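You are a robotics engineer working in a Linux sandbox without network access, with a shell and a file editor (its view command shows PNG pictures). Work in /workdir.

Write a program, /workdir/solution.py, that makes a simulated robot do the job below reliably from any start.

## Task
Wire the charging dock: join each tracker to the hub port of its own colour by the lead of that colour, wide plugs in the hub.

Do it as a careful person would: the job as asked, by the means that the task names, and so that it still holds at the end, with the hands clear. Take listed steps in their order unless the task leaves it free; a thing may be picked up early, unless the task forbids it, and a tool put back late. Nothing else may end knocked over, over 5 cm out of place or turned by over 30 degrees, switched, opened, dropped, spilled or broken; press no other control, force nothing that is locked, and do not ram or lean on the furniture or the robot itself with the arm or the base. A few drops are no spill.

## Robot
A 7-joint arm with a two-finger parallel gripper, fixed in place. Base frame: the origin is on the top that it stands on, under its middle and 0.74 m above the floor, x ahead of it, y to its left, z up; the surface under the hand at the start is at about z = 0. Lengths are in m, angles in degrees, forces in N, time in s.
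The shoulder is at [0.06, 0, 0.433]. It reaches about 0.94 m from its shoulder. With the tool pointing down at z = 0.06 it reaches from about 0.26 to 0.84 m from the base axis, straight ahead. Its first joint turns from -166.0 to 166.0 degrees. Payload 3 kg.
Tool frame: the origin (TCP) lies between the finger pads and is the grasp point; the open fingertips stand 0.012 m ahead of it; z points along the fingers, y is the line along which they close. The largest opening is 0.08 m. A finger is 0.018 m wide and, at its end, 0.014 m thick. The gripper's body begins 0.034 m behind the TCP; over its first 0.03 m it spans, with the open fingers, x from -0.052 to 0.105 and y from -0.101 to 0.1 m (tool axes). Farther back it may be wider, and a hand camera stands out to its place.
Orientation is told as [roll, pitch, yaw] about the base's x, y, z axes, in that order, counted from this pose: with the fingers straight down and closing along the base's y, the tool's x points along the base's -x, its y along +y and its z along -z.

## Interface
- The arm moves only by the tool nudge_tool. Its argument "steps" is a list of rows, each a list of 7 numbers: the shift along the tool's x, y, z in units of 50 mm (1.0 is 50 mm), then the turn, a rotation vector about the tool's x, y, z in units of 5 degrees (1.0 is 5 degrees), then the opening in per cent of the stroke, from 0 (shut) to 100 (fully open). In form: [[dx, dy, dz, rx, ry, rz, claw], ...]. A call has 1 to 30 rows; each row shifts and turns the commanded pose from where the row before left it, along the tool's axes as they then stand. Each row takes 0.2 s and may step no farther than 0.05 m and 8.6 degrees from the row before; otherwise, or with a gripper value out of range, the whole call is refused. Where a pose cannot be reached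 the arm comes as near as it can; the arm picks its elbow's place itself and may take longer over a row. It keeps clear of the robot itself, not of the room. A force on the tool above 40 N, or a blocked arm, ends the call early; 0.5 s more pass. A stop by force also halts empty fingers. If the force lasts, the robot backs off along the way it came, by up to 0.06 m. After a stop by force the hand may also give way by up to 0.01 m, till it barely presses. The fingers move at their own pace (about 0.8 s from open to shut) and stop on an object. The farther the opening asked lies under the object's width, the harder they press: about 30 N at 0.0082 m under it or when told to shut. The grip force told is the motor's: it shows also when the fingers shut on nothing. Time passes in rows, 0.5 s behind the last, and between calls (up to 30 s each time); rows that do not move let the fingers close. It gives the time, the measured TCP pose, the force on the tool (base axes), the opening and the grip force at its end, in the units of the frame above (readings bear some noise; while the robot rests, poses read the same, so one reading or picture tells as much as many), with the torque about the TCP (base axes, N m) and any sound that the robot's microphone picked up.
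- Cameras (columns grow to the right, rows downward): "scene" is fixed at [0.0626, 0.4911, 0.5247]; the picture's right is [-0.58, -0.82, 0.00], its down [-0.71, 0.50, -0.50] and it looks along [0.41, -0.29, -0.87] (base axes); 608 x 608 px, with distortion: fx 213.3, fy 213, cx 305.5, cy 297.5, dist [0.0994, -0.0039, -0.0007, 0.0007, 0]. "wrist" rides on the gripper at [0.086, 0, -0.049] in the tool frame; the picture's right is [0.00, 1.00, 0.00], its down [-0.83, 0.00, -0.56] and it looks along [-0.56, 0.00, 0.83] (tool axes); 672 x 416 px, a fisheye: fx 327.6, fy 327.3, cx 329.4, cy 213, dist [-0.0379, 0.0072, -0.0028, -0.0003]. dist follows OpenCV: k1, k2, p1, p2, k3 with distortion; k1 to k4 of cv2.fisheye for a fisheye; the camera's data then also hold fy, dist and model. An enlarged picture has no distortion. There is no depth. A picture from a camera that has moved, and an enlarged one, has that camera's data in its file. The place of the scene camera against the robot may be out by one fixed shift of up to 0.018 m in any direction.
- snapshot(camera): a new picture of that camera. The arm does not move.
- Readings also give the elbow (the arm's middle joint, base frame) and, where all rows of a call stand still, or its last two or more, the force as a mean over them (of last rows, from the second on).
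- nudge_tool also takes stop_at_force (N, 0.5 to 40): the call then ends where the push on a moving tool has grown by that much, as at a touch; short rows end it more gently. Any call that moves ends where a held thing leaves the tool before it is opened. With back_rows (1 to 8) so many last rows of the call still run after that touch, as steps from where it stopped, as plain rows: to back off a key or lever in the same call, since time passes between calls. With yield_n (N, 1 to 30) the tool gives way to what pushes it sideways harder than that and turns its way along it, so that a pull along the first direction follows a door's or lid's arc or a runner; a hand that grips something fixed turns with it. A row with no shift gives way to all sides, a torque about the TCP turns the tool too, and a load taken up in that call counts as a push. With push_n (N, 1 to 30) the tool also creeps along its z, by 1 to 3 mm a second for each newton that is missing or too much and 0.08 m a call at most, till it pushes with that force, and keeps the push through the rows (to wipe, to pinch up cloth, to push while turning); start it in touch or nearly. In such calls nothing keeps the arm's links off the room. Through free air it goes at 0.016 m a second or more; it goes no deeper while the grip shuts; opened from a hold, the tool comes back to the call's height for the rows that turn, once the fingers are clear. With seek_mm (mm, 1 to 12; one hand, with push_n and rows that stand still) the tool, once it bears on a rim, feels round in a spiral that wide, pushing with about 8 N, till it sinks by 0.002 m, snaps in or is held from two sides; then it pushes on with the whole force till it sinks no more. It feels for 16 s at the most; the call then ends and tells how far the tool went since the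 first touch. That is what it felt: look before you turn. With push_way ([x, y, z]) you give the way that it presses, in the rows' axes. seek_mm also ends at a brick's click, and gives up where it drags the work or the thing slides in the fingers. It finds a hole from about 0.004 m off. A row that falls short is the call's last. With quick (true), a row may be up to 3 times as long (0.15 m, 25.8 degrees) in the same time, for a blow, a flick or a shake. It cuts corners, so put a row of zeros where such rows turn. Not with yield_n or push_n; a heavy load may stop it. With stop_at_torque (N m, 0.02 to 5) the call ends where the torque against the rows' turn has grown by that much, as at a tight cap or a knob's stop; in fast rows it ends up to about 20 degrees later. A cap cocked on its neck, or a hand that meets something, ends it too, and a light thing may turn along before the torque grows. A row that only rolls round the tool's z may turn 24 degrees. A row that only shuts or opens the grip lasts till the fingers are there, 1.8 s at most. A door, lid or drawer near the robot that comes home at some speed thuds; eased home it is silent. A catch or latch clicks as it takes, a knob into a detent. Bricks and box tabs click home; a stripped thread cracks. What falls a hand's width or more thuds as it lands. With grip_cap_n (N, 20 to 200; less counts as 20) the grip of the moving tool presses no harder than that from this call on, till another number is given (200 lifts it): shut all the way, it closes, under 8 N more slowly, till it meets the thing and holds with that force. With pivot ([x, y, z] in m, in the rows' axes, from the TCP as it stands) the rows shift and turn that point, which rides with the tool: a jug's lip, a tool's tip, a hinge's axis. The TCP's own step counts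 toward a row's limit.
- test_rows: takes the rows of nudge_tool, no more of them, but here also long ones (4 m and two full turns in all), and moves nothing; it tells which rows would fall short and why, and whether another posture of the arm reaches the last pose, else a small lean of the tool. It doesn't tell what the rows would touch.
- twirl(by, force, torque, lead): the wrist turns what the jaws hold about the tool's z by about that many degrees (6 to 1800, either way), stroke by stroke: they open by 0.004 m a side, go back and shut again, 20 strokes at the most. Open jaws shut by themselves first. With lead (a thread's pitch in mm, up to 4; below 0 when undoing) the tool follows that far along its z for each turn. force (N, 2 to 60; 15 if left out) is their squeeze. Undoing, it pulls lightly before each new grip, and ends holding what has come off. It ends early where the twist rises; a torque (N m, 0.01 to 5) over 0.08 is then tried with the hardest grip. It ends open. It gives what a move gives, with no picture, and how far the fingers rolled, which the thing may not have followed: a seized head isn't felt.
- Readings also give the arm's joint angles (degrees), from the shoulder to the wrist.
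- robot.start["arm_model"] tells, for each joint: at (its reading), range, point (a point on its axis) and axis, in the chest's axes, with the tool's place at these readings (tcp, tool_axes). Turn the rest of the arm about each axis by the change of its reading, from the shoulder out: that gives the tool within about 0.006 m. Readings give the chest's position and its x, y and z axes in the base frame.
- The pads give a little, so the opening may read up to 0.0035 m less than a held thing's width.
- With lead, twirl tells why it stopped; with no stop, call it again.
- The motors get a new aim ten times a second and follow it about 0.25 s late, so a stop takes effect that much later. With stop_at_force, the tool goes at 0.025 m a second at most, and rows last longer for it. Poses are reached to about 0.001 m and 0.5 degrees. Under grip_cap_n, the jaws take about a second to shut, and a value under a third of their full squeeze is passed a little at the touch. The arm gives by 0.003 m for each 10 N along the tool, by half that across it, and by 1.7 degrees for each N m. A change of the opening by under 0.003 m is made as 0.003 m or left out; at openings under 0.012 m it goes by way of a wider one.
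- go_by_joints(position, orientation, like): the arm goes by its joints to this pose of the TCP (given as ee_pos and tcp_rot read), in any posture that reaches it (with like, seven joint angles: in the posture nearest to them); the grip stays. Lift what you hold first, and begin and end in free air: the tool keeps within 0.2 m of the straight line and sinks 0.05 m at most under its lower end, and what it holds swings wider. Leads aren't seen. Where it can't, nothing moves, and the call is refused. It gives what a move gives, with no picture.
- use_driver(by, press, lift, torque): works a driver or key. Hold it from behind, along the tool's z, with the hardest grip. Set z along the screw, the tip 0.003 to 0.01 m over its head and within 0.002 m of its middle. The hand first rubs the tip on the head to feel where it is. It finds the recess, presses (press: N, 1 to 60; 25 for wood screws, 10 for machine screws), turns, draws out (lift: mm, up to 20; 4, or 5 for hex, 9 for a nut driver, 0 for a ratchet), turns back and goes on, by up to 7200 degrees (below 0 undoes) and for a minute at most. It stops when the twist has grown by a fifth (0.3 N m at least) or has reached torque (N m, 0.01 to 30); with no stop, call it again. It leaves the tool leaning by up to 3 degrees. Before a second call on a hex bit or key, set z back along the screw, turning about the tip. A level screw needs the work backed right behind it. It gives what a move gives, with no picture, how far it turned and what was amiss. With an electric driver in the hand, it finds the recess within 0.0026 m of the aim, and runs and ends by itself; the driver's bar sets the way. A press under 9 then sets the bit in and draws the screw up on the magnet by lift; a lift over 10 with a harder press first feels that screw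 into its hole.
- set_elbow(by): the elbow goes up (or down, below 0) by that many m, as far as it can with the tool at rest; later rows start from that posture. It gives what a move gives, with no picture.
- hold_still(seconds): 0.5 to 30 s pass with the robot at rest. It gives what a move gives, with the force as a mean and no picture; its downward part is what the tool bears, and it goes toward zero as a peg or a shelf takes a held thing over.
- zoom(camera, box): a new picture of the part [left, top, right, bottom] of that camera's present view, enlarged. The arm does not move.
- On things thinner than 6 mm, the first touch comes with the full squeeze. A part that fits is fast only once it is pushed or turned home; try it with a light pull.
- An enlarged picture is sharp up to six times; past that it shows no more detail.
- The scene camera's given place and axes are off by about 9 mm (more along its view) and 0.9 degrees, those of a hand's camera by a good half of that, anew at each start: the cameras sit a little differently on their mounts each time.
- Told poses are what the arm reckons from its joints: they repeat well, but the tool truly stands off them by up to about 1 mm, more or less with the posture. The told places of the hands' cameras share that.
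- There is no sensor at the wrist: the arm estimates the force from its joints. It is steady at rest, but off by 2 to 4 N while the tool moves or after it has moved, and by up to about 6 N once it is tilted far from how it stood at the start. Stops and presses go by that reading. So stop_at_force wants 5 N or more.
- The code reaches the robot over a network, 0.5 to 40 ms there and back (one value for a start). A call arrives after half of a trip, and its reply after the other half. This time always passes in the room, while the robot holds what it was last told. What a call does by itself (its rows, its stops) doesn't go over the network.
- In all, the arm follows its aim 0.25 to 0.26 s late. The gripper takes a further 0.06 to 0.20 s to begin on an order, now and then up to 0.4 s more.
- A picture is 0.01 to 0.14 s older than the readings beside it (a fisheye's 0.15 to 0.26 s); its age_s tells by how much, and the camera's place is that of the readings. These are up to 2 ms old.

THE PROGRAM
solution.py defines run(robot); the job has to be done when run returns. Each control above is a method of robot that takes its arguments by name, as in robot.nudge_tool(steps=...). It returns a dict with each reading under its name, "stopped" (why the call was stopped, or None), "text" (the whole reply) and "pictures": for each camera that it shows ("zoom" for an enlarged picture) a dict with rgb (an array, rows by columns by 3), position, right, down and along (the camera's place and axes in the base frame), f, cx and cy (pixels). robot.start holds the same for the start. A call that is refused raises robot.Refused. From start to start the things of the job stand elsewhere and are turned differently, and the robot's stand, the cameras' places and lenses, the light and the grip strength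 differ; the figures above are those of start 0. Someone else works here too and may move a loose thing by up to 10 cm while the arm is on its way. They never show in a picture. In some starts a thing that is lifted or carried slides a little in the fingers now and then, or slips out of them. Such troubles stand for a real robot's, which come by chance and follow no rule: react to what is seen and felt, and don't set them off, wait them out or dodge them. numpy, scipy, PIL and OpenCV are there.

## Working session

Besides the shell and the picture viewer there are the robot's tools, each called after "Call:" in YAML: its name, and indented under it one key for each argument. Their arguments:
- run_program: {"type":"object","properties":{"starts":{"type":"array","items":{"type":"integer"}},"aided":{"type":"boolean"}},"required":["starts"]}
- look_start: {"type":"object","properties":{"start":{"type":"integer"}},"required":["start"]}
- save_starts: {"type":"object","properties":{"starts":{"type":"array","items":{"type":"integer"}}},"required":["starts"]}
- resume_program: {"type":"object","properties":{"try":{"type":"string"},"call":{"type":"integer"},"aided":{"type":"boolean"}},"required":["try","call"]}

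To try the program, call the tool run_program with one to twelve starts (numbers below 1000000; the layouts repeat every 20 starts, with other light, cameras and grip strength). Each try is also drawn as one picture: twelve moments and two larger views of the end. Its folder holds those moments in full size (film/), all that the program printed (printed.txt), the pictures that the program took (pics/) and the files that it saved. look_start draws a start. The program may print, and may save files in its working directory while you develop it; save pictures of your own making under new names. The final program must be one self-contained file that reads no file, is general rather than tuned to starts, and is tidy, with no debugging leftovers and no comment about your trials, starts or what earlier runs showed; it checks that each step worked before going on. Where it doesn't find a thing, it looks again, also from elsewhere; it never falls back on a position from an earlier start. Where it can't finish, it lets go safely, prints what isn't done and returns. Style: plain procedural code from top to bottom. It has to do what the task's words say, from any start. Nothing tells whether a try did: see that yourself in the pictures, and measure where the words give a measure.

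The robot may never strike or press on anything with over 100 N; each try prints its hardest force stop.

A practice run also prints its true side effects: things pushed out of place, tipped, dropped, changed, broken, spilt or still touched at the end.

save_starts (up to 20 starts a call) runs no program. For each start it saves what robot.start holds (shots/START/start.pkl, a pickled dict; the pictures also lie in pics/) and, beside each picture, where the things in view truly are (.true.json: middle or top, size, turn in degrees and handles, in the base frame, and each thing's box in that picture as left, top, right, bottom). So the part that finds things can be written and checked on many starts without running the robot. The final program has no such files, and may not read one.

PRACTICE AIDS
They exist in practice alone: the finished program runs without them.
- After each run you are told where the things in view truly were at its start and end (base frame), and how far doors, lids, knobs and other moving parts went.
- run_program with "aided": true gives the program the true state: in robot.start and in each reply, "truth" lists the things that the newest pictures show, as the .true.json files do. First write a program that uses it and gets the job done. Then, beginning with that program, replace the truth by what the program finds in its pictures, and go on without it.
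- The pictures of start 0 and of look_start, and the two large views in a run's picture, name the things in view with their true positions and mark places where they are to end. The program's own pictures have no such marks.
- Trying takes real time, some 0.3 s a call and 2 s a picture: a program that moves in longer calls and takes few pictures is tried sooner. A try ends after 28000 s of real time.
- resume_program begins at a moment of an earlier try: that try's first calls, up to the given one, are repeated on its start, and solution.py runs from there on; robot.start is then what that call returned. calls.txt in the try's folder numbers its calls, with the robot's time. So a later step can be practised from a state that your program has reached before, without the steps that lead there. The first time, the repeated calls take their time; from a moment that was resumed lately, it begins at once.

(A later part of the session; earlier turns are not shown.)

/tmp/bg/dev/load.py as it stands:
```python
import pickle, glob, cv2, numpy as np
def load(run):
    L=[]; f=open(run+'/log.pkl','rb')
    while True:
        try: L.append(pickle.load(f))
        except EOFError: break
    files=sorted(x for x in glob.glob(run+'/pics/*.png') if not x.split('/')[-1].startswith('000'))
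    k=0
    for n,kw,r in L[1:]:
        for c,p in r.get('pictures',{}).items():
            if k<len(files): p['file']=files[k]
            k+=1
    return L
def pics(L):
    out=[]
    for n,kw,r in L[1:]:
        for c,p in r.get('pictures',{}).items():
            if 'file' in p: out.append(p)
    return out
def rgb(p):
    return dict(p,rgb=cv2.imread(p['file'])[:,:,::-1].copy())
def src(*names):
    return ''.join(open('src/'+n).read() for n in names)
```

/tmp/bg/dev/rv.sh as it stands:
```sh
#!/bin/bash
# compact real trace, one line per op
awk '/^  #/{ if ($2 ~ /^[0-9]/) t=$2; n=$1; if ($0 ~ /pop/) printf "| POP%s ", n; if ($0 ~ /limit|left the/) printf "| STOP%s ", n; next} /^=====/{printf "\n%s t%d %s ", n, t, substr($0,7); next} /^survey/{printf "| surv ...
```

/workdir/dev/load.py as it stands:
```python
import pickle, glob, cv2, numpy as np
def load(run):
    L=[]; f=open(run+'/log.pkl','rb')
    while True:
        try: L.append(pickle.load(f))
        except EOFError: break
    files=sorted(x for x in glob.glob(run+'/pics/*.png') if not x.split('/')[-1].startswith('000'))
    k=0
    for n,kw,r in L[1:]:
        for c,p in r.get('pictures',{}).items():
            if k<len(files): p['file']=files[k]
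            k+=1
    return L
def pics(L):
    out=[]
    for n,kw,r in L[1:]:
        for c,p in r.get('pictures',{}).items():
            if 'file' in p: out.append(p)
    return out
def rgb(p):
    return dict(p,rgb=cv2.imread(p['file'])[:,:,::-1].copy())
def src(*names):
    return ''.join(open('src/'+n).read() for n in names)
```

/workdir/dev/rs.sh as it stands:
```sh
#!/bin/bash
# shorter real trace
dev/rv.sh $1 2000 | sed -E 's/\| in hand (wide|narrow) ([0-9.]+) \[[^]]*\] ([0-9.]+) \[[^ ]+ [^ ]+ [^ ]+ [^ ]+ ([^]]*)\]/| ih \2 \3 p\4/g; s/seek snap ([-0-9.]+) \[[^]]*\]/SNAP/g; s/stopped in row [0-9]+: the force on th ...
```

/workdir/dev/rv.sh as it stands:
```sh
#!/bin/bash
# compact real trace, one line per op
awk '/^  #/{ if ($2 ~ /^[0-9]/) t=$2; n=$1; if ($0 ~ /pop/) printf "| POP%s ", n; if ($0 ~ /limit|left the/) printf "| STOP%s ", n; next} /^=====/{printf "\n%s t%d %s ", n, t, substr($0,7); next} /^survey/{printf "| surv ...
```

```bash
cd /workdir; cat dev/ins2.py; python3 dev/ins2.py runs/018_* runs/019_* 2>&1 | cut -c1-200 | head -130
```

```text
import sys,re; sys.path.insert(0,'dev')
from load import *
U={'wide':dict(green=-58,red=-29,yellow=0,white=29,blue=58),'narrow':dict(green=-262,white=-190,blue=-118,red=118,yellow=190)}
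TP=dict(wide=22.5,narrow=20); rows=[]
for run in sys.argv[1:]:
    L=load(run); n=0; names={}; name=None
    for l in open(run+'/trace.txt'):
        m=re.match(r'\s+#(\d+)',l)
        if m: n=int(m[1]); names[n]=name
        if l.startswith('====='): w=l.split(); name=(w[2],w[1])
        if l.startswith('calibration'): o=np.array([float(x) for x in re.findall(r'\[(.*?)\]',l)[1].split()][:2]+[0])
    o=np.round((o-[0,21,0])/25)*25+[0,21,0]
    for n,(f,kw,r) in enumerate(L):
        if 'seek_mm' in kw:
            k,c=names[n]; p=o+[U[k][c],0,34]; b=L[n-1][2]
            T=[[t for t in q.get('truth',[]) if t['name']==f'{k} {c} plug'] for q in (b,r)]
            if not all(T): continue
            s=''
            for t in (T[0][0],T[1][0]):
                ce=np.array(t['centre'])*1000-p; pit=t['tilt']-90; yaw=(t['yaw']+90)%180-90
                tip=ce+TP[k]*np.array([np.sin(np.radians(yaw)),-1,np.sin(np.radians(pit))]); s+=' | tip %5.1f %5.1f %5.1f pitch %3d yaw %3d'%(*tip,pit,yaw)
            rows.append((r['t']-b['t'],'%s #%3d %s%s %s dt %4.1f %s'%(run[5:8]+'_'+run.split('start')[1],n,c[0],k[0],'body  ' if b['gripper_width']>.009 else 'collar',r['t']-b['t'],'snap' if 'snap' in str(r.get('heard')) else '    ')+s+' '+str(np.round(np.array(r.get('the tool went since the first touch',[0,0,0]))*1000,1))+' '+(r['stopped'] or '')[17:42]))
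for _,s in sorted(rows): print(s)
018_73 #279 wn collar dt  3.4 snap | tip   1.0   4.0  -0.3 pitch   2 yaw   0 | tip   0.0  -5.0   0.0 pitch   0 yaw   0 [-0.8 -6.2  1.3]  it sank and bears again,
019_82 #300 ww collar dt  3.4 snap | tip  -0.4  -0.5  -0.2 pitch   2 yaw  -1 | tip   0.0  -9.5   0.0 pitch   0 yaw   0 [-0.2 -6.5  1.2]  it sank and bears again,
019_93 #227 wn body   dt  3.4 snap | tip   0.3   3.0  -0.3 pitch   2 yaw   1 | tip   0.0  -5.0  -0.3 pitch  -1 yaw   0 [ 0.5 -5.4  1.4]  it sank and bears again,
019_82 #113 yw collar dt  3.5 snap | tip  -1.4   0.5   0.4 pitch   1 yaw  -1 | tip  -0.4  -8.5  -0.4 pitch  -1 yaw  -1 [-0.2 -6.8  1.1]  it sank and bears again,
019_88 #313 rw collar dt  3.5 snap | tip  -1.0  -0.5   0.0 pitch   0 yaw   0 | tip   0.0  -8.5  -0.2 pitch  -3 yaw   0 [-0.6 -6.1  1. ]  it sank and bears again,
018_62 #209 bn body   dt  3.6 snap | tip   0.0   3.0   0.3 pitch   1 yaw   0 | tip   0.0  -5.0  -0.0 pitch  -3 yaw   0 [-0.4 -4.9  1.1]  it sank and bears again,
019_91 #226 rn body   dt  3.6 snap | tip   0.0   4.0  -0.3 pitch   2 yaw   0 | tip   0.0  -5.0  -0.3 pitch  -1 yaw   0 [ 0.2 -5.6  1. ]  it sank and bears again,
019_98 #254 bw body   dt  3.6 snap | tip   0.0   1.5  -0.4 pitch  -1 yaw   0 | tip   0.0  -8.5  -0.2 pitch  -3 yaw   0 [ 0.  -6.2  0.6]  it sank and bears again,
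019_91 # 75 yn body   dt  3.6 snap | tip  -1.0   3.0   1.7 pitch   5 yaw   0 | tip   0.0  -5.0   0.0 pitch   0 yaw   0 [ 0.5 -5.8  1.1]  it sank and bears again,
018_65 # 44 gn body   dt  3.6 snap | tip   0.0   4.0   0.7 pitch   2 yaw   0 | tip   0.0  -5.0  -0.3 pitch  -1 yaw   0 [ 0.1 -5.   1.1]  it sank and bears again,
019_83 #257 ww collar dt  3.6 snap | tip   0.0   2.5  -0.2 pitch   2 yaw   0 | tip   0.0  -8.5   0.0 pitch   0 yaw   0 [ 0.2 -6.7  1.5]  it sank and bears again,
019_91 # 90 gw body   dt  3.6 snap | tip  -1.0   0.5   2.2 pitch   3 yaw   0 | tip   0.0  -8.5  -0.6 pitch  -4 yaw   0 [ 0.3 -6.9  0.9]  it sank and bears again,
018_62 # 90 yw body   dt  3.7 snap | tip   0.0   1.5  -0.2 pitch   2 yaw   0 | tip   0.0  -8.5  -0.4 pitch  -1 yaw   0 [ 0.4 -6.   1.2]  it sank and bears again,
018_73 #248 bw body   dt  3.7 snap | tip   1.0  -0.5   0.4 pitch   1 yaw   0 | tip   0.0  -9.5   0.0 pitch   0 yaw   0 [ 0.  -6.1  0.4]  it sank and bears again,
019_91 #242 rw collar dt  3.7 snap | tip  -1.0   2.5  -0.2 pitch   2 yaw   0 | tip   0.0  -9.5   0.0 pitch   0 yaw   0 [ 0.3 -7.2  1.1]  it sank and bears again,
018_65 # 64 gw body   dt  3.7 snap | tip   0.0   1.5   2.2 pitch   3 yaw   0 | tip   0.0  -8.5  -0.2 pitch  -3 yaw   0 [ 0.2 -6.8  1.1]  it sank and bears again,
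018_73 # 30 yw body   dt  3.7 snap | tip   0.0   3.5  -0.2 pitch   2 yaw   0 | tip   0.0  -9.5  -0.4 pitch  -1 yaw   0 [ 0.2 -6.2  1. ]  it sank and bears again,
018_79 #169 ww collar dt  3.7 snap | tip  -0.4   1.5  -0.2 pitch   2 yaw  -1 | tip   0.0  -9.5   0.0 pitch   0 yaw   0 [-0.3 -6.7  1.5]  it sank and bears again,
018_65 #165 rw collar dt  3.8 snap | tip   0.0   2.5  -0.2 pitch   2 yaw   0 | tip   0.0  -9.5   0.0 pitch   0 yaw   0 [ 0.3 -6.4  1.5]  it sank and bears again,
019_82 # 79 rw collar dt  3.8 snap | tip   0.0   0.5  -0.2 pitch   2 yaw   0 | tip   0.0  -8.5   0.0 pitch   0 yaw   0 [ 0.1 -6.9  1.6]  it sank and bears again,
018_65 #100 yw body   dt  3.8 snap | tip   1.0   1.5  -0.2 pitch   2 yaw   0 | tip   0.0  -8.5  -0.4 pitch  -1 yaw   0 [-0.2 -6.8  1.2]  it sank and bears again,
018_68 #229 bn body   dt  3.8 snap | tip   0.0   4.0   0.7 pitch   2 yaw   0 | tip   0.0  -5.0  -0.3 pitch  -1 yaw   0 [ 0.1 -5.5  1.1]  it sank and bears again,
018_79 #107 bw body   dt  3.8 snap | tip   0.0   1.5  -0.2 pitch   2 yaw   0 | tip   0.0  -8.5  -0.4 pitch  -1 yaw   0 [-0.2 -7.   1.1]  it sank and bears again,
019_93 #160 rn body   dt  3.8 snap | tip  -1.3   3.0  -0.3 pitch   2 yaw  -1 | tip   0.0  -5.0   0.0 pitch   0 yaw   0 [ 0.1 -5.5  1.2]  it sank and bears again,
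018_68 #307 wn body   dt  3.8 snap | tip   0.0   3.0  -0.3 pitch   2 yaw   0 | tip   0.0  -5.0  -0.3 pitch  -1 yaw   0 [ 0.1 -5.2  1.3]  it sank and bears again,
018_68 #194 rw collar dt  4.1 snap | tip   0.0   3.5  -0.2 pitch   2 yaw   0 | tip   0.0  -8.5   0.0 pitch   0 yaw   0 [-0.4 -8.   1.8]  it sank and bears again,
019_88 #297 gw body   dt  4.1 snap | tip   1.0   1.5  -0.4 pitch  -1 yaw   0 | tip   0.0  -8.5  -0.6 pitch  -4 yaw   0 [-0.2 -6.5  0.6]  it sank and bears again,
018_79 # 45 yn body   dt  4.1 snap | tip   0.0   5.0  -1.2 pitch   8 yaw   0 | tip   0.3  -5.0  -0.3 pitch   5 yaw   1 [-0.4 -5.5  1.4]  it sank and bears again,
019_83 #241 rw collar dt  4.2 snap | tip  -1.0   3.5  -0.2 pitch   2 yaw   0 | tip   0.0  -8.5   0.0 pitch   0 yaw   0 [ 0.  -6.8  1.3]  it sank and bears again,
019_83 # 32 gn body   dt  4.2 snap | tip   0.0   5.0  -0.3 pitch   2 yaw   0 | tip   0.0  -5.0  -0.3 pitch  -1 yaw   0 [ 0.  -6.4  1.1]  it sank and bears again,
019_91 # 61 yw body   dt  4.2 snap | tip  -1.0   2.5   0.2 pitch   3 yaw   0 | tip   0.0  -9.5   0.0 pitch   0 yaw   0 [ 0.3 -6.2  1.3]  it sank and bears again,
019_91 #135 bw body   dt  4.3 snap | tip  -1.0   1.5  -0.2 pitch   2 yaw   0 | tip   0.0  -9.5  -0.4 pitch  -1 yaw   0 [ 0.7 -8.2  1. ]  it sank and bears again,
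019_82 # 97 rn body   dt  4.3 snap | tip   0.0   4.0   1.1 pitch   9 yaw   0 | tip   0.0  -5.0   0.1 pitch   6 yaw   0 [ 0.2 -5.6  1.4]  it sank and bears again,
019_93 #118 gw body   dt  4.3 snap | tip  -1.0   0.5   0.8 pitch   2 yaw   0 | tip   0.0  -8.5  -0.4 pitch  -1 yaw   0 [ 0.1 -7.1  1. ]  it sank and bears again,
019_98 #139 yn body   dt  4.3 snap | tip   0.0   4.0   0.7 pitch   2 yaw   0 | tip   0.0  -5.0   0.0 pitch   0 yaw   0 [ 0.7 -6.4  0.9]  it sank and bears again,
018_65 #149 rn body   dt  4.4 snap | tip  -0.3   3.0   0.7 pitch   2 yaw  -1 | tip   0.0  -5.0  -0.3 pitch  -1 yaw   0 [ 0.  -5.5  1. ]  it sank and bears again,
019_98 # 79 rw collar dt  4.4 snap | tip  -1.0   1.5  -1.0 pitch   0 yaw   0 | tip   0.0  -8.5  -0.2 pitch  -3 yaw   0 [ 0.5 -7.2  1.9]  it sank and bears again,
018_62 #106 rw collar dt  4.5 snap | tip   0.0   1.5   1.6 pitch   4 yaw   0 | tip   0.0  -8.5  -0.4 pitch  -1 yaw   0 [ 0. -7.  2.]  it sank and bears again,
018_73 #137 rw collar dt  4.7 snap | tip   0.0   2.5  -0.2 pitch   2 yaw   0 | tip  -0.4  -8.5   0.2 pitch  -2 yaw  -1 [ 0.  -7.2  2.3]  it sank and bears again,
018_65 # 85 yn body   dt  5.1 snap | tip   0.0   3.0   0.0 pitch   3 yaw   0 | tip   0.0  -5.0   0.0 pitch   0 yaw   0 [ 0.5 -4.8  1.1]  it sank and bears again,
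019_93 # 89 gn body   dt  5.2 snap | tip  -1.0   4.0  -1.0 pitch   3 yaw   0 | tip   0.0  -5.0   0.7 pitch   2 yaw   0 [ 0.6 -5.7  1.1]  it sank and bears again,
019_91 #120 gn body   dt  5.3 snap | tip  -1.0   4.0   0.3 pitch   1 yaw   0 | tip   0.0  -5.0   0.3 pitch  -2 yaw   0 [ 0.5 -6.   1. ]  it sank and bears again,
019_82 #254 wn body   dt  5.4 snap | tip   0.3   2.0  -0.3 pitch   2 yaw   1 | tip   0.3  -5.0   0.0 pitch   0 yaw   1 [ 0.3 -4.8  0.5]  it sank and bears again,
019_98 # 44 gw body   dt  5.4 snap | tip   0.0   2.5  -0.2 pitch   2 yaw   0 | tip   0.0  -8.5  -0.4 pitch  -1 yaw   0 [ 0.2 -7.   0.9]  it sank and bears again,
019_98 #285 ww collar dt  5.6      | tip   0.0   4.5   7.1 pitch  21 yaw   0 | tip   4.6 -16.5  32.9 pitch  62 yaw  -1 [ -0.7 -30.   -1.4]  the held thing left the 
018_79 #152 rw collar dt  5.6 snap | tip  -0.4   1.5   0.8 pitch   2 yaw  -1 | tip  -0.4  -8.5   0.0 pitch   0 yaw  -1 [ 0.4 -5.6  0.8]  it sank and bears again,
018_79 # 79 gw body   dt  5.7 snap | tip   1.0   1.5   1.4 pitch   6 yaw   0 | tip   0.0  -8.5   0.2 pitch   3 yaw   0 [ 0.  -5.9  1.3]  it sank and bears again,
019_88 #369 bn body   dt  5.8 snap | tip   0.0   4.0  -1.6 pitch   4 yaw   0 | tip   0.0  -5.0   0.0 pitch   3 yaw   0 [ 0.5 -6.   1.5]  it sank and bears again,
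018_62 #127 rn body   dt  5.8 snap | tip   0.0   3.0  -0.3 pitch   2 yaw   0 | tip   0.3  -5.0  -0.3 pitch  -1 yaw   1 [ 0.6 -5.9  0.7]  it sank and bears again,
019_93 # 61 yn body   dt  5.8 snap | tip   0.0   3.0  -0.3 pitch   2 yaw   0 | tip   0.0  -5.0  -0.3 pitch  -1 yaw   0 [ 1. -6.  1.]  it sank and bears again,
018_62 # 44 gw body   dt  6.0 snap | tip   0.0   0.5   0.8 pitch   2 yaw   0 | tip   0.0  -9.5   0.0 pitch   0 yaw   0 [ 0.8 -7.7  0.8]  it sank and bears again,
018_62 #356 wn body   dt  6.0 snap | tip   0.0   3.0   0.7 pitch  -1 yaw   0 | tip   0.0  -5.0  -0.7 pitch  -5 yaw   0 [ 0.3 -5.9  0.9]  it sank and bears again,
019_82 # 30 gn body   dt  6.0 snap | tip   0.0   3.0  -0.3 pitch   2 yaw   0 | tip   0.0  -5.0  -0.0 pitch  -3 yaw   0 [ 0.1 -6.   1.8]  it sank and bears again,
018_62 # 30 gn body   dt  6.1 snap | tip   0.0   3.0  -0.3 pitch   2 yaw   0 | tip   0.0  -5.0   0.0 pitch   0 yaw   0 [-0.2 -5.8  0.8]  it sank and bears again,
019_88 #427 wn body   dt  6.1 snap | tip   0.3   4.0  -0.3 pitch   2 yaw  -2 | tip  -0.0  -5.0   0.0 pitch   0 yaw  -3 [ 0.5 -6.1  0.5]  it sank and bears again,
018_79 # 61 gn body   dt  6.3 snap | tip   0.0   3.0   0.7 pitch   2 yaw   0 | tip   0.0  -5.0  -0.3 pitch  -1 yaw   0 [ 0.5 -6.   0.9]  it sank and bears again,
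018_79 #121 bn body   dt  6.4 snap | tip   0.0   3.0   0.7 pitch   2 yaw   0 | tip   0.0  -5.0   0.3 pitch  -2 yaw   0 [-0.3 -6.   1.8]  it sank and bears again,
019_98 # 30 gn body   dt  6.6 snap | tip   0.0   5.0   0.7 pitch   2 yaw   0 | tip   0.0  -5.0   0.3 pitch  -2 yaw   0 [ 0.6 -6.3  1.2]  it sank and bears again,
018_68 #171 rn body   dt  6.8 snap | tip   0.0   4.0  -0.3 pitch   2 yaw   0 | tip   0.3  -5.0   0.3 pitch  -2 yaw   1 [-0.9 -5.7  2. ]  it sank and bears again,
019_98 #268 bn body   dt  7.0 snap | tip   0.0   4.0   0.7 pitch   2 yaw   0 | tip   0.0  -5.0  -0.4 pitch  -4 yaw   0 [ 0.1 -6.1  2.1]  it sank and bears again,
018_73 # 46 yn body   dt  7.1 snap | tip   0.0   4.0  -0.3 pitch   2 yaw   0 | tip   0.0  -5.0   0.3 pitch   1 yaw   0 [-0.4 -5.9  0.4]  it sank and bears again,
019_88 # 59 yn body   dt  7.1 snap | tip   0.0   4.0   0.7 pitch   2 yaw   0 | tip   0.0  -5.0   0.3 pitch   1 yaw   0 [ 0.  -5.9  0. ]  it sank and bears again,
019_83 #162 bw body   dt  7.1 snap | tip   0.0   3.5   0.8 pitch   2 yaw   0 | tip   0.0  -8.5  -0.4 pitch  -1 yaw   0 [ 0.2 -7.3  1.3]  it sank and bears again,
018_79 # 31 yw body   dt  7.2 snap | tip   1.0   0.5   0.4 pitch   1 yaw   0 | tip   0.0  -8.5   0.0 pitch   0 yaw   0 [-0.9 -7.1  0.3]  it sank and bears again,
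018_68 # 52 yw body   dt  7.2      | tip   0.0   1.5  -0.2 pitch   2 yaw   0 | tip   0.8  -4.5   0.0 pitch   0 yaw   2 [-0.8 -3.2  1.2]  it sank and bears again,
018_79 #135 rn body   dt  7.2 snap | tip   0.0   2.0   0.0 pitch   3 yaw   0 | tip   0.0  -5.0   0.0 pitch   0 yaw   0 [ 0.7 -6.   0.9]  it sank and bears again,
019_83 #147 yw body   dt  7.3 snap | tip   0.0   2.5  -0.2 pitch   2 yaw   0 | tip   0.0  -8.5   0.0 pitch   0 yaw   0 [-0.3 -7.3  0.9]  it sank and bears again,
019_88 #347 bw body   dt  7.3      | tip   1.0   1.5   1.8 pitch   2 yaw   0 | tip   0.0  -5.5  -0.4 pitch  -6 yaw   0 [-0.3 -5.2  1.6]  it sank and bears again,
019_88 #252 gn body   dt  7.4 snap | tip   1.0   3.0   0.4 pitch   4 yaw   0 | tip   0.7  -5.0   0.0 pitch   0 yaw   2 [-1.3 -5.6  1.5]  it sank and bears again,
018_62 #178 yn body   dt  7.5 snap | tip   0.0   3.0  -0.3 pitch   2 yaw   0 | tip   0.7  -4.0   0.3 pitch  -5 yaw   2 [ 0.  -5.7  3. ]  it sank and bears again,
018_65 #131 bn body   dt  7.5      | tip  -1.3   4.0   1.0 pitch   3 yaw  -1 | tip   0.0  -2.0   0.3 pitch  -2 yaw   0 [ 0.1 -2.6  1. ]  it sank and bears again,
018_73 #115 gw body   dt  7.6 snap | tip   1.0   2.5  -0.6 pitch   1 yaw   0 | tip   0.0  -8.5   0.8 pitch   2 yaw   0 [-0.4 -6.9 -0.4]  it sank and bears again,
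018_68 # 69 yn body   dt  7.6 snap | tip  -1.0   5.0   1.1 pitch   6 yaw   0 | tip   0.0  -5.0  -0.3 pitch   2 yaw   0 [ 0.3 -5.3  1.1]  it sank and bears again,
018_65 #115 bw body   dt  7.6 snap | tip  -1.0   1.5  -0.2 pitch   2 yaw   0 | tip   0.0  -9.5   0.0 pitch   0 yaw   0 [ 0.  -7.   0.6]  it sank and bears again,
018_68 #209 bw body   dt  7.7 snap | tip   0.0   1.5  -0.2 pitch   2 yaw   0 | tip   0.0  -8.5   0.4 pitch   1 yaw   0 [ 0.2 -7.1  0. ]  it sank and bears again,
018_73 # 74 gn body   dt  7.7 snap | tip   0.0   5.0  -1.3 pitch   2 yaw   0 | tip   0.3  -5.0   0.3 pitch   1 yaw   1 [-0.4 -5.7  1.8]  it sank and bears again,
019_83 # 61 yn body   dt  7.7 snap | tip   0.0   5.0  -0.7 pitch   1 yaw   0 | tip   0.3  -5.0  -0.4 pitch  -4 yaw   1 [-0.5 -6.   1.7]  it sank and bears again,
019_93 #175 bw body   dt  7.7 snap | tip  -1.0   1.5   1.0 pitch   5 yaw   0 | tip   0.0  -9.5   0.4 pitch   1 yaw   0 [ 0.3 -5.7  1.4]  it sank and bears again,
019_98 # 97 rn body   dt  7.8 snap | tip   0.0   3.0  -0.3 pitch   2 yaw   0 | tip   0.3  -5.0  -0.3 pitch  -1 yaw   1 [-0.7 -5.5  1.3]  it sank and bears again,
018_62 #193 bw body   dt  7.9 snap | tip   0.0   1.5   0.8 pitch   2 yaw   0 | tip   0.0  -8.5  -0.2 pitch   2 yaw   0 [ 0.1 -6.1 -0.2]  it sank and bears again,
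019_83 # 46 gw body   dt  7.9 snap | tip   0.0   2.5  -0.2 pitch   2 yaw   0 | tip   0.0  -8.5   0.2 pitch  -2 yaw   0 [ 0.2 -7.8  1.6]  it sank and bears again,
018_73 #262 bn body   dt  8.2 snap | tip   1.0   4.0   0.7 pitch   2 yaw   0 | tip  -0.3  -5.0   0.3 pitch  -2 yaw  -1 [-0.5 -5.7  0.7]  it sank and bears again,
018_79 #213 wn body   dt  8.7      | tip   0.0   1.0   3.5 pitch  13 yaw   0 | tip   0.0  -2.0   0.1 pitch   9 yaw   0 [ 0.5 -3.4 -1.9]  it sank and bears again,
019_91 #283 wn body   dt  8.7 snap | tip   0.0   4.0   0.7 pitch   2 yaw   0 | tip   0.0  -5.0   0.3 pitch  -2 yaw   0 [ 0.  -5.7  1.2]  it sank and bears again,
019_91 #212 bn body   dt  9.0 snap | tip  -1.0   3.0  -4.3 pitch   2 yaw   0 | tip   0.0  -5.0   0.0 pitch   3 yaw   0 [ 1.2 -6.4  4. ]  it sank and bears again,
019_83 #194 bn body   dt  9.4 snap | tip   0.0   4.0   0.7 pitch   2 yaw   0 | tip   0.0  -5.0   0.3 pitch   1 yaw   0 [ 0.  -6.3 -0.2]  it sank and bears again,
018_65 #205 wn body   dt 10.1 snap | tip   0.0   3.0  -0.3 pitch   2 yaw   0 | tip  -0.3  -5.0  -0.1 pitch  -6 yaw  -1 [-0.1 -6.3  2.5]  it sank and bears again,
019_91 #173 bn body   dt 11.3      | tip   0.3   5.0 -12.2 pitch -18 yaw   1 | tip   0.0  -5.0 -19.2 pitch -21 yaw   0 [-0.1 -5.4 -5.5]  it sank and bears again,
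018_68 # 84 gw body   dt 11.4 snap | tip   0.0   2.5   0.8 pitch   2 yaw   0 | tip   0.0  -8.5   0.0 pitch   0 yaw   0 [ 0.6 -8.9  0.6]  it sank and bears again,
019_82 # 44 gw body   dt 11.6 snap | tip   0.0   0.5   1.6 pitch   4 yaw   0 | tip   0.0  -8.5  -0.6 pitch  -4 yaw   0 [ 1.  -7.8  1.9]  it sank and bears again,
019_93 #191 bn body   dt 12.0 snap | tip   0.0   2.0  -0.3 pitch   2 yaw   0 | tip   0.7  -5.0  -0.0 pitch  -3 yaw   2 [-0.1 -7.2  1.3]  it sank and bears again,
019_88 # 45 yw body   dt 13.7 snap | tip   1.0   3.5  -0.2 pitch   2 yaw   0 | tip   0.0  -8.5   0.2 pitch   3 yaw   0 [ -0.5 -11.9  -1.1]  it sank and bears again,
019_98 #210 yw collar dt 17.1      | tip   0.0   1.5   4.0 pitch   5 yaw   0 | tip   0.4 -18.5  49.3 pitch  82 yaw   1 [  0.  -32.6   6.2]  it sank and bears again,
019_93 #134 rw collar dt 17.1      | tip  -1.0   1.5   0.8 pitch   2 yaw   0 | tip   0.4  -4.5   0.4 pitch   1 yaw   1 [-0.1 -3.  -1.2] 
018_73 #163 rn collar dt 17.1      | tip   1.0   3.0  -0.3 pitch   2 yaw   0 | tip   0.0  -1.0  -0.0 pitch  -3 yaw   0 [-0.4 -0.6  2.2] 
018_73 #339 ww collar dt 17.1      | tip  -0.4  -0.5   0.0 pitch   0 yaw  -1 | tip  -0.2  -7.5   0.3 pitch  11 yaw   2 [-1.6 -7.6 -2.5] 
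019_82 #338 bw collar dt 17.1      | tip   0.4   0.5   2.8 pitch   2 yaw   1 | tip  -2.0   0.5   5.7 pitch   7 yaw  -5 [ 1.6 -0.2 -0.2] 
019_93 #208 ww collar dt 17.1      | tip  -1.0   1.5  -0.2 pitch   2 yaw   0 | tip  -0.6  -5.5   0.4 pitch   1 yaw   1 [-0.1 -3.9 -0.5] 
019_98 #328 wn body   dt 17.1      | tip  -1.3   3.0   0.7 pitch   2 yaw  -1 | tip  -0.3  -1.0   0.2 pitch  -8 yaw   2 [-2.4 -3.3  3.9] 
019_82 #344 bw collar dt 17.2      | tip  -0.4   1.5  -3.2 pitch   2 yaw  -1 | tip  -0.2  -3.5  -0.4 pitch   4 yaw   2 [-0.4 -4.   0.7] 
018_79 #187 wn collar dt 17.2      | tip  -1.7   3.0  -0.3 pitch   2 yaw  -2 | tip  -0.7   0.0  -0.3 pitch   2 yaw  -2 [ 1.3  0.  -0.7] 
018_79 #209 wn body   dt 17.2      | tip   0.0   3.0  -1.0 pitch   3 yaw   0 | tip   0.0  -1.0  -0.5 pitch  10 yaw   0 [-0.6 -1.7 -3.8] 
019_88 #330 rn collar dt 17.3      | tip   0.0   4.0   1.0 pitch   3 yaw   0 | tip  -0.0  -3.0  -0.0 pitch  -3 yaw  -3 [ 1.4 -2.2  1.8] 
019_88 #409 ww collar dt 17.3      | tip   0.0   1.5  -1.0 pitch   0 yaw   0 | tip   0.6  -4.5   0.2 pitch  -2 yaw  -1 [ 1.  -2.7  2. ] 
019_91 #259 ww collar dt 17.3      | tip  -0.6   1.5  -0.2 pitch   2 yaw   1 | tip  -0.2  -5.5  -0.2 pitch   2 yaw   2 [-0.4 -3.2 -1.5] 
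019_83 # 76 yw body   dt 17.3      | tip  -1.0   2.5   0.8 pitch   2 yaw   0 | tip  -0.6  -3.5   0.3 pitch  -7 yaw   1 [-0.8 -2.6  4.2] 
018_62 #226 ww collar dt 17.3      | tip   0.0   1.5  -0.2 pitch   2 yaw   0 | tip  -0.6  -4.5  -0.2 pitch   2 yaw   1 [-1.  -2.6 -1.1] 
018_65 #182 ww collar dt 17.3      | tip   0.0   1.5  -0.2 pitch   2 yaw   0 | tip   0.0  -7.5   0.0 pitch   0 yaw   0 [ 0.1 -4.4  0.9] 
019_91 #205 bn body   dt 17.3      | tip  -1.0   4.0  -7.5 pitch -10 yaw   0 | tip   1.0   1.0  -5.5 pitch -10 yaw   0 [1.6 0.  2.3] 
019_83 #209 rn body   dt 17.4      | tip   0.0   4.0   0.0 pitch   3 yaw   0 | tip  -0.7  -1.0  -0.0 pitch  -3 yaw   1 [-1.4 -2.7  2.2] 
019_83 #279 wn body   dt 17.4      | tip   0.0   5.0   0.0 pitch   3 yaw   0 | tip   0.0  -1.0  -0.4 pitch  -4 yaw   3 [-1.4 -6.3  2.4] 
019_93 # 30 yw body   dt 17.4      | tip   0.0   0.5  -0.6 pitch   1 yaw   0 | tip   0.4  -4.5   0.2 pitch  -2 yaw   1 [-0.1 -2.2  1.4] 
019_83 # 98 yw body   dt 17.4      | tip  -0.4   2.5  -0.2 pitch   2 yaw  -1 | tip   0.0  -2.5   0.2 pitch  -2 yaw   0 [-0.7 -1.7  1.4] 
018_68 #285 ww collar dt 17.5      | tip   0.0   1.5   1.2 pitch   3 yaw   0 | tip   0.4  -4.5   0.6 pitch  -1 yaw   1 [-1.1 -2.1  1.1] 
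019_91 #151 bn body   dt 17.7      | tip  -1.3   6.0 -17.9 pitch -40 yaw  -1 | tip   2.0  -6.0 -18.9 pitch -48 yaw   0 [ 2.2 -0.3  1.6] 
```

```bash
cd /workdir; dev/rs.sh runs/019_start91 420 | sed -n 5,14p; echo; dev/rs.sh runs/019_start98 420 | sed -n 3,30p
```

```text
#40 t57 yellow wide 0.92 [28.1 160.] 16 0.38 | grip cord at -28 tilt 7 open 12 out [-16. 58.] price 3.85 | put down [70. 145.] 17 
#53 t79 yellow wide 0.9 [67.7 144.5] 12 0.56 | grip body at 0 tilt 14 open 22 price 0.39 | ih 0.61 0.92 p-150.7 | SNAP | s 0.7 -1.9 2.7 
#67 t101 yellow narrow 0.88 [-68.8 117.2] -41 -0.4 | grip body at 0 tilt 14 open 18 price 0.00 | ih 0.79 0.76 p-16.9 | SNAP | s 0.6 0.3 8.4 
#81 t124 green wide 0.98 [93.2 49.6] 2 0.47 | grip body at 0 tilt 14 open 22 price 0.00 | ih 0.71 0.88 p74.5 | SNAP | s 0.89 -2.5 1.2 
#96 t149 green narrow 0.95 [16.3 41.8] 1 -0.38 | grip cord at -40 tilt 7 turn -4 open 12 out [-0. 60.] price 3.97 | put down [-5. 120.] 0 
#111 t172 green narrow 0.98 [-38. 162.6] -63 -0.39 | grip body at 0 tilt 25 open 18 price 0.05 | ih 0.89 0.92 p-43.8 | SNAP | s 0.8 -2.1 -12.2 
#126 t199 blue wide 0.97 [-117.8 70.9] 26 0.52 | grip body at 0 tilt 14 open 22 price 0.00 | ih 0.83 0.84 p15.1 | SNAP | s 0.8 -0.7 3. 
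#143 t225 blue narrow 0.8 [-186. 12.8] -34 -0.31 | grip body at 1 tilt 35 turn 30 open 32 price 1.40 | ih 0.85 0.86 p-373.9 | seek -4.6 [0.0022, -0.0003, 0.0016] | s 0.68 7.5 -38. | survey 
#165 t274 blue narrow 0.92 [-117.5 17.4] -2 -0.41 | grip body at 0 tilt 14 open 18 price 0.00 | ih 0.26 0.94 p-421.6 | seek -2.8 [-0.0001, -0.0054, -0.0055] | s 0.59 5.7 -29.7 | s 0.66 6.2 -33.7 
#181 t307 blue narrow proud | take failed 0.1 0.0 | s 0.67 6.8 -29.7 | survey 

#36 t56 green wide 0.95 [-26.7 104.9] 67 0.25 | grip body at 0 tilt 14 open 22 price 0.00 | ih 0.84 0.88 p4.6 | SNAP | s 0.91 -1.5 1.3 
#50 t82 red wide 0.96 [129. 161.9] 4 0.47 | grip collar at -23 tilt 7 open 22 run-in 48 out [-3. 52.] price 2.50 | take failed 3.2 
#56 t92 red wide 0.96 [128.6 161.5] 3 0.32 | grip cord at -24 tilt 7 open 12 out [-3. 60.] price 3.73 | put down [160. 145.] 17 
#69 t113 red wide 0.97 [155.4 144.4] 6 0.47 | grip collar at -23 tilt 7 open 22 run-in 24 price 1.25 | ih 0.92 0.92 p-38.4 | ih 0.47 0.61 p113. | SNAP | s 0.71 -1.4 2.2 
#87 t144 red narrow 0.95 [9.7 194.] -93 -0.5 | grip body at 0 tilt 14 open 18 price 0.00 | ih 0.86 0.85 p-0.2 | SNAP | s 0.66 -0.8 26.7 
#103 t177 yellow narrow 0.7 [56.7 95.2] -24 -0.23 | grip body at -3 tilt 25 open 18 run-in 34 out [13. 30.] price 3.93 | take failed 0.1 0.0114 
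#113 t194 yellow narrow 0.79 [54.3 117.] -33 -0.23 | grip body at -2 tilt 35 turn -10 open 22 run-in 14 price 3.65 | take failed 3.0 
#119 t203 yellow narrow 0.64 [58.7 112.3] -30 -0.16 | grip any at 20 tilt 7 open 18 price 3.69 | put down [55. 60.] 0 
#130 t219 yellow narrow 0.87 [58.2 60.2] -12 -0.26 | grip body at 0 tilt 25 open 18 price 0.09 | ih 0.92 0.91 p29.1 | SNAP | s 0.56 0.3 34.1 
#145 t243 yellow wide 0.8 [120.7 46.7] -26 0.8 | grip cord at -44 tilt 7 turn 9 open 12 out [24. 55.] price 4.03 | put down [70. 60.] -17 
#160 t267 yellow wide 0.5 [101.7 83.6] 68 0.15 | grip cord at -16 tilt 7 turn -50 open 12 out [-49. 35.] price 7.21 | put down [130. 145.] 0 
#173 t291 yellow wide 0.74 [137.2 121.8] -6 True -0.15 | grip tipping at 0 tilt 2 roll 16 open 0 price 1.00 
#180 t303 yellow wide 0.73 [136.5 121.2] -8 True -0.33 | grip tipping at 0 tilt 2 turn -180 roll 16 open 0 price 1.32 
#187 t323 yellow wide 0.77 [116.1 120.2] -26 True -0.2 | grip any at 0 tilt 7 open 15 out [6. 12.] price 3.49 | taut 2 None [4.2, -2.6, -1.3] | put down [-82. 185.] -118 
#201 t356 yellow wide 0.9 [-70.9 177.8] -78 0.38 | grip collar at -24 tilt 7 turn 8 open 15 run-in -1 price 0.84 | ih 0.71 0.98 p-183.3 | seek -23.6 [0.0, -0.0326, 0.0062] | ih 0.1 0.31 p-1.1 | taut 6 stop | put down [-71. 135.] -110 
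#221 t410 yellow wide 0.93 [-71.2 130.2] -79 0.35 | grip collar at -23 tilt 7 open 22 run-in 12 price 0.80 | take failed 0.1 0.015 
#230 t426 blue wide 0.93 [-122.8 109.1] 1 0.4 | grip body at -3 tilt 14 open 22 run-in 24 price 1.34 | STOP#234 | ih 0.73 0.82 p11.7 | put down [-110. 60.] 0 
#245 t447 blue wide 0.92 [-108.9 76.8] -4 0.37 | grip body at 0 tilt 14 open 22 price 0.00 | STOP#248 | ih 0.86 0.86 p-52.2 | SNAP | s 0.77 -0.9 1.7 
#260 t473 blue narrow 0.92 [-165.4 84.2] -47 -0.3 | grip body at 0 tilt 14 open 18 price 0.00 | ih 0.84 0.84 p-122.4 | SNAP | s 0.65 -0.8 -16.7 
#274 t501 white wide 0.91 [-227. 105.] -6 0.25 | grip collar at -23 tilt 7 open 12 run-in -2 out [3. 28.] price 0.50 | ih 0.85 1.03 p-251.8 | ih 0.74 0.9 p-199.9 | STOP#285 | seek -25.2 [-0.0007, -0.03, -0.0014] | survey 
#296 t540 white narrow 0.71 [-197.6 121.] -83 -0.26 | grip collar at -23 tilt 7 open 12 run-in -2 out [51. 7.] price 1.70 | take failed 3.2 0.0 
#305 t555 white narrow 0.71 [-202.6 109.2] -74 -0.23 | grip collar at -23 tilt 7 open 12 run-in -2 out [34. 10.] price 3.70 | STOP#312 
#320 t579 white narrow 0.93 [-183.8 32.8] -39 -0.29 | grip body at 0 tilt 14 roll 11 open 18 price 0.33 | ih 0.98 0.99 p-47.3 | seek 1.9 [-0.0024, -0.0033, 0.0039] | s 0.9 2.8 -111.7 | s 0.92 2.9 -112.6 
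#336 t618 white narrow proud | press True True 0.0048 [-0.5, 30.1, -1.0] | s 0.95 -0.8 -24.3 
#349 t634 white wide 0.92 [39.5 27.] 34 0.36 | grip cord at -96 tilt 7 turn 4 open 12 out [-40. 45.] price 4.84 | take failed 0.1 0.0 
#357 t647 white wide 0.92 [40.1 27.2] 34 0.33 | grip cord at -80 tilt 20 turn 4 open 12 out [-40. 44.] price 5.99 | put down [-50. 80.] 34 
#370 t669 white wide 0.99 [-52.2 80.4] 35 0.33 | grip cord at -80 tilt 20 turn 4 open 12 out [-37. 47.] price 4.72 | take failed 0.2 0.0 
#378 t682 white wide 0.99 [-52. 80.4] 35 0.36 | grip cord at -80 tilt 7 turn 4 open 12 out [-37. 47.] price 5.85 | take failed 0.3 0.0 
```

```bash
cd /workdir; cat dev/ih3.py; cat dev/fake.py
```

```text
import sys,pickle,glob; import numpy as np
exec(''.join(open(f).read() for f in sorted(glob.glob('src/[a-z]_*.py'))))
np.set_printoptions(suppress=True,linewidth=220,precision=1)
D=pickle.load(open('/tmp/ih.pkl','rb')); gaps=(0.002,0.001,0.0005,0.0003); R=[]
tip=lambda p,k:(p[:3]+TIP[k]*plug_frames(p)[0])*1000
for d in D:
    k=d['port'][1]; white=d['port'][0]=='white'; o=plug_outline(*BODY[k],0.0004*(d['width']>0.009)); v,e=d['view'],d['ev']
    s0,p0=fit_plug(v,e,o,d['exp'],level_play(0.0015,0.005,0.05),gaps,0.002,white)
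    s1,p1=fit_plug(v,e,o,p0,np.diag([0.001,0.004,0.004,0.04,0.15]),gaps,0.004,white)
    arm_=0.016 if d['hold']=='collar' else -d['place']
    s2,p2=fit_plug(v,e,o,p0,np.vstack([level_play(0.001,0.002,0.04),[0,0,0.12*arm_,0,0.12]]),gaps,0.004,white)
    s3,p3=fit_plug(v,e,o,p0,np.vstack([level_play(0.001,0.002,0.04),[0,0,0.12*arm_,0,0.12],[0,-0.0008,0.001,0,0]]),gaps,0.01,white)
    t=tip(d['true'],k); E=[tip(p,k)-t for p in (p0,p1,p2,p3)]
    R.append((white,d['hold']=='collar',k=='wide',d['att'],np.degrees(d['true'][4]),s0,s1,s2,s3,*[x[2] for x in E],E[0][0],E[0][1],E[2][1],np.degrees(p2[4])))
    if abs(np.degrees(d['true'][4]))>2.5 or abs(E[0][2])>1.5 or abs(E[2][2])>2: print(d['run'],d['n'],d['port'],d['hold'],d['att'],'pitch %.0f est %.0f %.0f %.0f'%tuple(np.degrees([d['true'][4],p1[4],p2[4],p3[4]])),'s %.2f %.2f %.2f %.2f'%(s0,s1,s2,s3),'dz',np.array([x[2] for x in E]))
R=np.array(R,float); pickle.dump(R,open('/tmp/R.pkl','wb'))
for name,m in (('all',R[:,0]>-1),('white',R[:,0]==1),('col body',(R[:,0]==0)&(R[:,1]==0)),('col collar',(R[:,0]==0)&(R[:,1]==1)),('wide',R[:,2]==1),('narrow',R[:,2]==0)):
    print(name,m.sum(),'dz med',np.median(R[m,9:13],0),'sd',R[m,9:13].std(0),'x,y0,y2',np.median(R[m,13:16],0),R[m,13:16].std(0))
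"""Run the program's sources on my own cable model. usage: fake.py OUTDIR START..."""
import sys; sys.path.insert(0,'dev')
import os; os.environ['OMP_NUM_THREADS']=os.environ['OPENBLAS_NUM_THREADS']='1'
from phys import *
import contextlib,traceback
np.set_printoptions(suppress=True,linewidth=170,legacy='1.25')
class Robot:
    Refused=Exception; has=False
    def __init__(s,n):
        rg=np.random.default_rng(n); f=rg.uniform(.8,1.25) if n>=20 else 1
        s.w=w=World(n,seed=n//20*n,EI=PAR['EI']*f); s.o=np.array([w.hx,w.fy,0]); s.p,s.A=w.pose(); s.t=0; s.n=0; s.op=.03; s.film=[]; s.hard=0; s.stiff=set(); s.start=s.rep(); s.pops=0
    def rep(s,stopped=None,quiet=False):
        w=s.w; p,A=w.pose(); F=w.force(); s.n+=1; wd=w.width(); wd=wd-.0007 if s.op==0 and wd>.008 else wd-.0008 if s.op==0 and wd>.004 else max(wd-.002,.0015*s.has) if s.op==0 else wd
        r=dict(t=round(s.t,1),ee_pos=(p+s.o).tolist(),tcp_rot=Rot.from_matrix(A@TD).as_euler('xyz',degrees=True).tolist(),force=F.tolist(),gripper_width=round(wd,4),stopped=stopped,text='')
        if w.heard: r['heard']=w.heard; s.pops+=w.heard.count('pop')
        print('  #%d %.0f'%(s.n,s.t),(p*1000).round(1),np.round(r['tcp_rot']),'F',F.round(),'w',round(wd*1000,1),w.heard,stopped or ''); w.heard=''; return r
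    def test_rows(s,steps):
        A=s.A; ok=True; h=None
        for r in steps:
            A=A@Rot.from_rotvec(np.radians(np.array(r[3:6])*5)).as_matrix(); g=np.degrees(np.arctan2(A[1,0],A[0,0]))
            h=(g+252)%360-252 if h is None else h+(g-h+180)%360-180; ok&=-215<h<65
        return {'text':'every row is in reach' if ok else 'would fall short'}
    def held(s):
        w=s.w; p,A=w.pose()
        if s.op>0 or w.width()<.002: return None
        k=min(w.eq,key=lambda k:np.linalg.norm(w.plug(*k)[0]-p-A[:,2]*.008-A[:,0]*.008)); return k if np.linalg.norm(w.plug(*k)[0]-p)<.05 else None
    def near_port(s,k):
        w=s.w; p,R=w.plug(*k); tip=p+R[:,0]*TP[k[1]]
        for q,u in PORTS.items():
            e=np.array([u,0,.034])-tip
            if q[1]==k[1] and np.hypot(e[0],e[2])<.0037 and e[1]>-.008 and R[1,0]<-.975 and abs(R[2,2])>.96: return q,e
        return None,None
    def nudge_tool(s,steps,stop_at_force=None,push_n=None,seek_mm=None,push_way=None,**o):
        assert 1<=len(steps)<=30; w=s.w; s.t+=.5; d=w.d
        if seek_mm:
            s.t+=3; k=s.held(); q,e=s.near_port(k) if k else (None,None)
            if q is None or q!=k:
                w.run(.2); print('   [no port]',k,q); return s.rep()
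            w.run(.2,d.ctrl[:6]+np.r_[e*[1,0,1],0,0,0]); p,R=w.plug(*k)
            w.run(.5,d.ctrl[:6]+np.r_[0,.0138-p[1],0,0,0,0],stop=lambda:np.linalg.norm(w.force())>15); w.run(.1); p,R=w.plug(*k); s.p,s.A=w.pose()
            if p[1]<.0155:
                w.fresh=k; w.m.site_quat[w.m.site('s'+k[0]+k[1]).id]=Rot.from_matrix(Rot.from_euler('z',-90,degrees=True).as_matrix()*[1,np.sign(R[2,2]),np.sign(R[2,2])]).as_quat(scalar_first=True)
                d.eq_active[w.eq[k]]=1; site=w.m.site_pos[w.m.site('s'+k[0]+k[1]).id]; site[1]=.014
                if w.rg.random()<float(os.environ.get('STIFF',0)): s.stiff.add(k); site[1]=.017; w.run(.2,d.ctrl[:6]+np.r_[0,.003,0,0,0,0]); s.p,s.A=w.pose()
                else: w.heard+='snap'; s.stiff.discard(k)
                w.run(.1); return s.rep('it sank')
            d.ctrl[:6]=w.six(s.p,s.A); return s.rep('it sank')
        if stop_at_force and stop_at_force>30:
            k=s.held(); s.t+=2
            if k in s.stiff and w.rg.random()<.6: s.stiff.discard(k); w.m.site_pos[w.m.site('s'+k[0]+k[1]).id][1]=.014; w.fresh=k; w.heard+='snap'; w.run(.2,d.ctrl[:6]-np.r_[0,.003,0,0,0,0]); s.p,s.A=w.pose()
            return s.rep('the force on the tool changed')
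        P=[]; p,A=s.p,s.A
        for r in steps:
            r=np.array(r); assert np.linalg.norm(r[:3])<=1.0001 and np.linalg.norm(r[3:6])*5<=8.6 and 0<=r[6]<=100.001,r
            p=p+A@r[:3]*.05; A=A@Rot.from_rotvec(np.radians(r[3:6]*5)).as_matrix(); P.append((p,A,r[6]*.0008,np.linalg.norm(r[:3])*.05))
        F0=w.force(); lim=lambda:np.linalg.norm(w.force())>40 or (stop_at_force and np.linalg.norm(w.force()-F0)>stop_at_force)
        shut=s.op>0 and steps[-1][6]==0
        if steps[0][6]>0: w.pinch(False)
        had=s.op==0 and w.width()>.003; ran=False; sink=np.zeros(3)
        for p,A,op,dist in P:
            T=max(.2,dist/.025) if stop_at_force else .2
            if dist<1e-6 and abs(op-s.op)>1e-4: T=max(.2,abs(op-w.width())*10+.25)
            s.t+=T; s.op=op; here=d.qpos[w.q+2]
            if min(here,p[2])>.08 and not w.touching() and w.calm>.4: w.jump(p,A,op); s.p,s.A=p,A; continue
            if push_n: way=A@np.array(push_way if push_way is not None else [0,0,1]); sink=sink+way*np.clip(push_n-w.force()@way,-8,8)*.0002; p=p+sink
            ran=True; w.calm=0 if w.touching() else w.calm+T
            if not w.run(T*(.5 if stop_at_force else 1),w.six(p,A),op,lim):
                print('   [touch]',*{(w.m.body(w.m.geom_bodyid[c.geom[0]]).name,w.m.body(w.m.geom_bodyid[c.geom[1]]).name,tuple((c.pos*1000).round().tolist())) for c in d.contact if set(c.geom)&w.hg}); f=np.linalg.norm(w.force()); s.hard=max(s.hard,f); s.p,s.A=w.pose(); w.run(.15,w.six(s.p,s.A)); return s.rep('the force on the tool changed' if f<40 else 'passed its limit')
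            s.p,s.A=p,A
            if had and op==0 and w.width()<.001: return s.rep('the held thing left the tool')
        if ran: w.run(.2,w=s.op)
        if shut: h=w.pinch(True); s.has=bool(h); print('   [held]',*h)
        w.fresh=getattr(w,'fresh',None) if s.op==0 else None
        return s.rep()
    def snapshot(s,camera): return {'pictures':{'wrist':s.zoom(camera,[128,0,544,416])['pictures']['zoom']}}
    def zoom(s,camera,box):
        p,A=s.w.pose(); c=p+A@np.array([0.0855,0.0,-0.0495]); A=A@CAX; dx,dy=((box[0]+box[2])/2-330)/327,((box[1]+box[3])/2-213)/327; A=A@Rot.from_rotvec([-dy,dx,0]).as_matrix(); f=336/np.tan((box[2]-box[0])/2/327)
        def proj(Q): q=(Q-c)@A; return q[:,:2]/np.maximum(q[:,2:],1e-3)*f+335.5,q[:,2]
        s.t+=.7; return {'pictures':{'zoom':dict(position=c+s.o,right=A[:,0],down=A[:,1],along=A[:,2],f=f,cx=335.5,cy=335.5,rgb=s.w.paint(proj,c,(672,672),f))}}
World.calm=1
def one(out,n,code):
    t0=time.time(); G={}
    with open(f'{out}/{n}.txt','w',buffering=1) as f, contextlib.redirect_stdout(f):
        r=Robot(n); exec(compile(code,'solution.py','exec'),G); G["LIMIT"]=int(os.environ.get("LIMIT",1200)); exec(os.environ.get("SET",""),G)
        G['find_ports']=lambda arm:(G['work_from'](arm,r.o,np.eye(3)),dict(PORTS))[1]
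        def in_hand(arm,bench,plug,expected,*_):
            for k in G['missing'](bench,plug['colour']):
                p,R=r.w.plug(plug['colour'],k); pose=np.r_[p,np.arctan2(R[1,0],R[0,0]),np.arcsin(R[2,0])]; e=pose-expected
                if np.linalg.norm(e[:3])<.014 and abs(e[3])<.25 and abs(e[4])<.45 and abs(R[2,1])<.3: print('in hand',k,(e*1000).round(1)); return k,pose+r.w.rg.normal(size=5)*[.0003,.001,.001,.01,.02]
        G['see_in_hand']=in_hand
        def shot(label):
            im=r.w.top()[:,:,::-1].copy(); cv2.putText(im,f'{len(r.film)} {label}',(5,282),0,.6,(0,0,0),2); r.film.append(im)
        def pr(*a,**k):
            if str(a[0]).startswith('====='): shot(f'{a[1]} {a[2]}'); a=(a[0],len(r.film)-1)+a[1:]
            print(*a,**k)
        G['print']=pr; err=''
        try: G['run'](r)
        except Exception: traceback.print_exc(file=f); err='ERROR'
        shot('end')
    F=r.film; pickle.dump([cv2.imencode('.png',i)[1] for i in F],open(f'{out}/{n}.pkl','wb'))
    left=[c[0]+k[0] for (c,k),e in r.w.eq.items() if not r.w.d.eq_active[e] or (c,k) in r.stiff]
    print(n,'OK ' if not left else 'FAIL '+' '.join(left),err,'ops',len(F)-1,'pops',r.pops,'t %.0f hard %.0f cpu %.0f'%(r.t,r.hard,time.time()-t0),flush=True)
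if __name__=='__main__':
    out=sys.argv[1]; os.makedirs(out,exist_ok=True); code=''.join(open(f).read() for f in sorted(glob.glob('src/[a-z]_*.py'))); open(out+'/code.py','w').write(code)
    from multiprocessing import Pool
    with Pool(2,maxtasksperchild=1) as p: p.starmap(one,[(out,int(n),code) for n in sys.argv[2:]],1)
```

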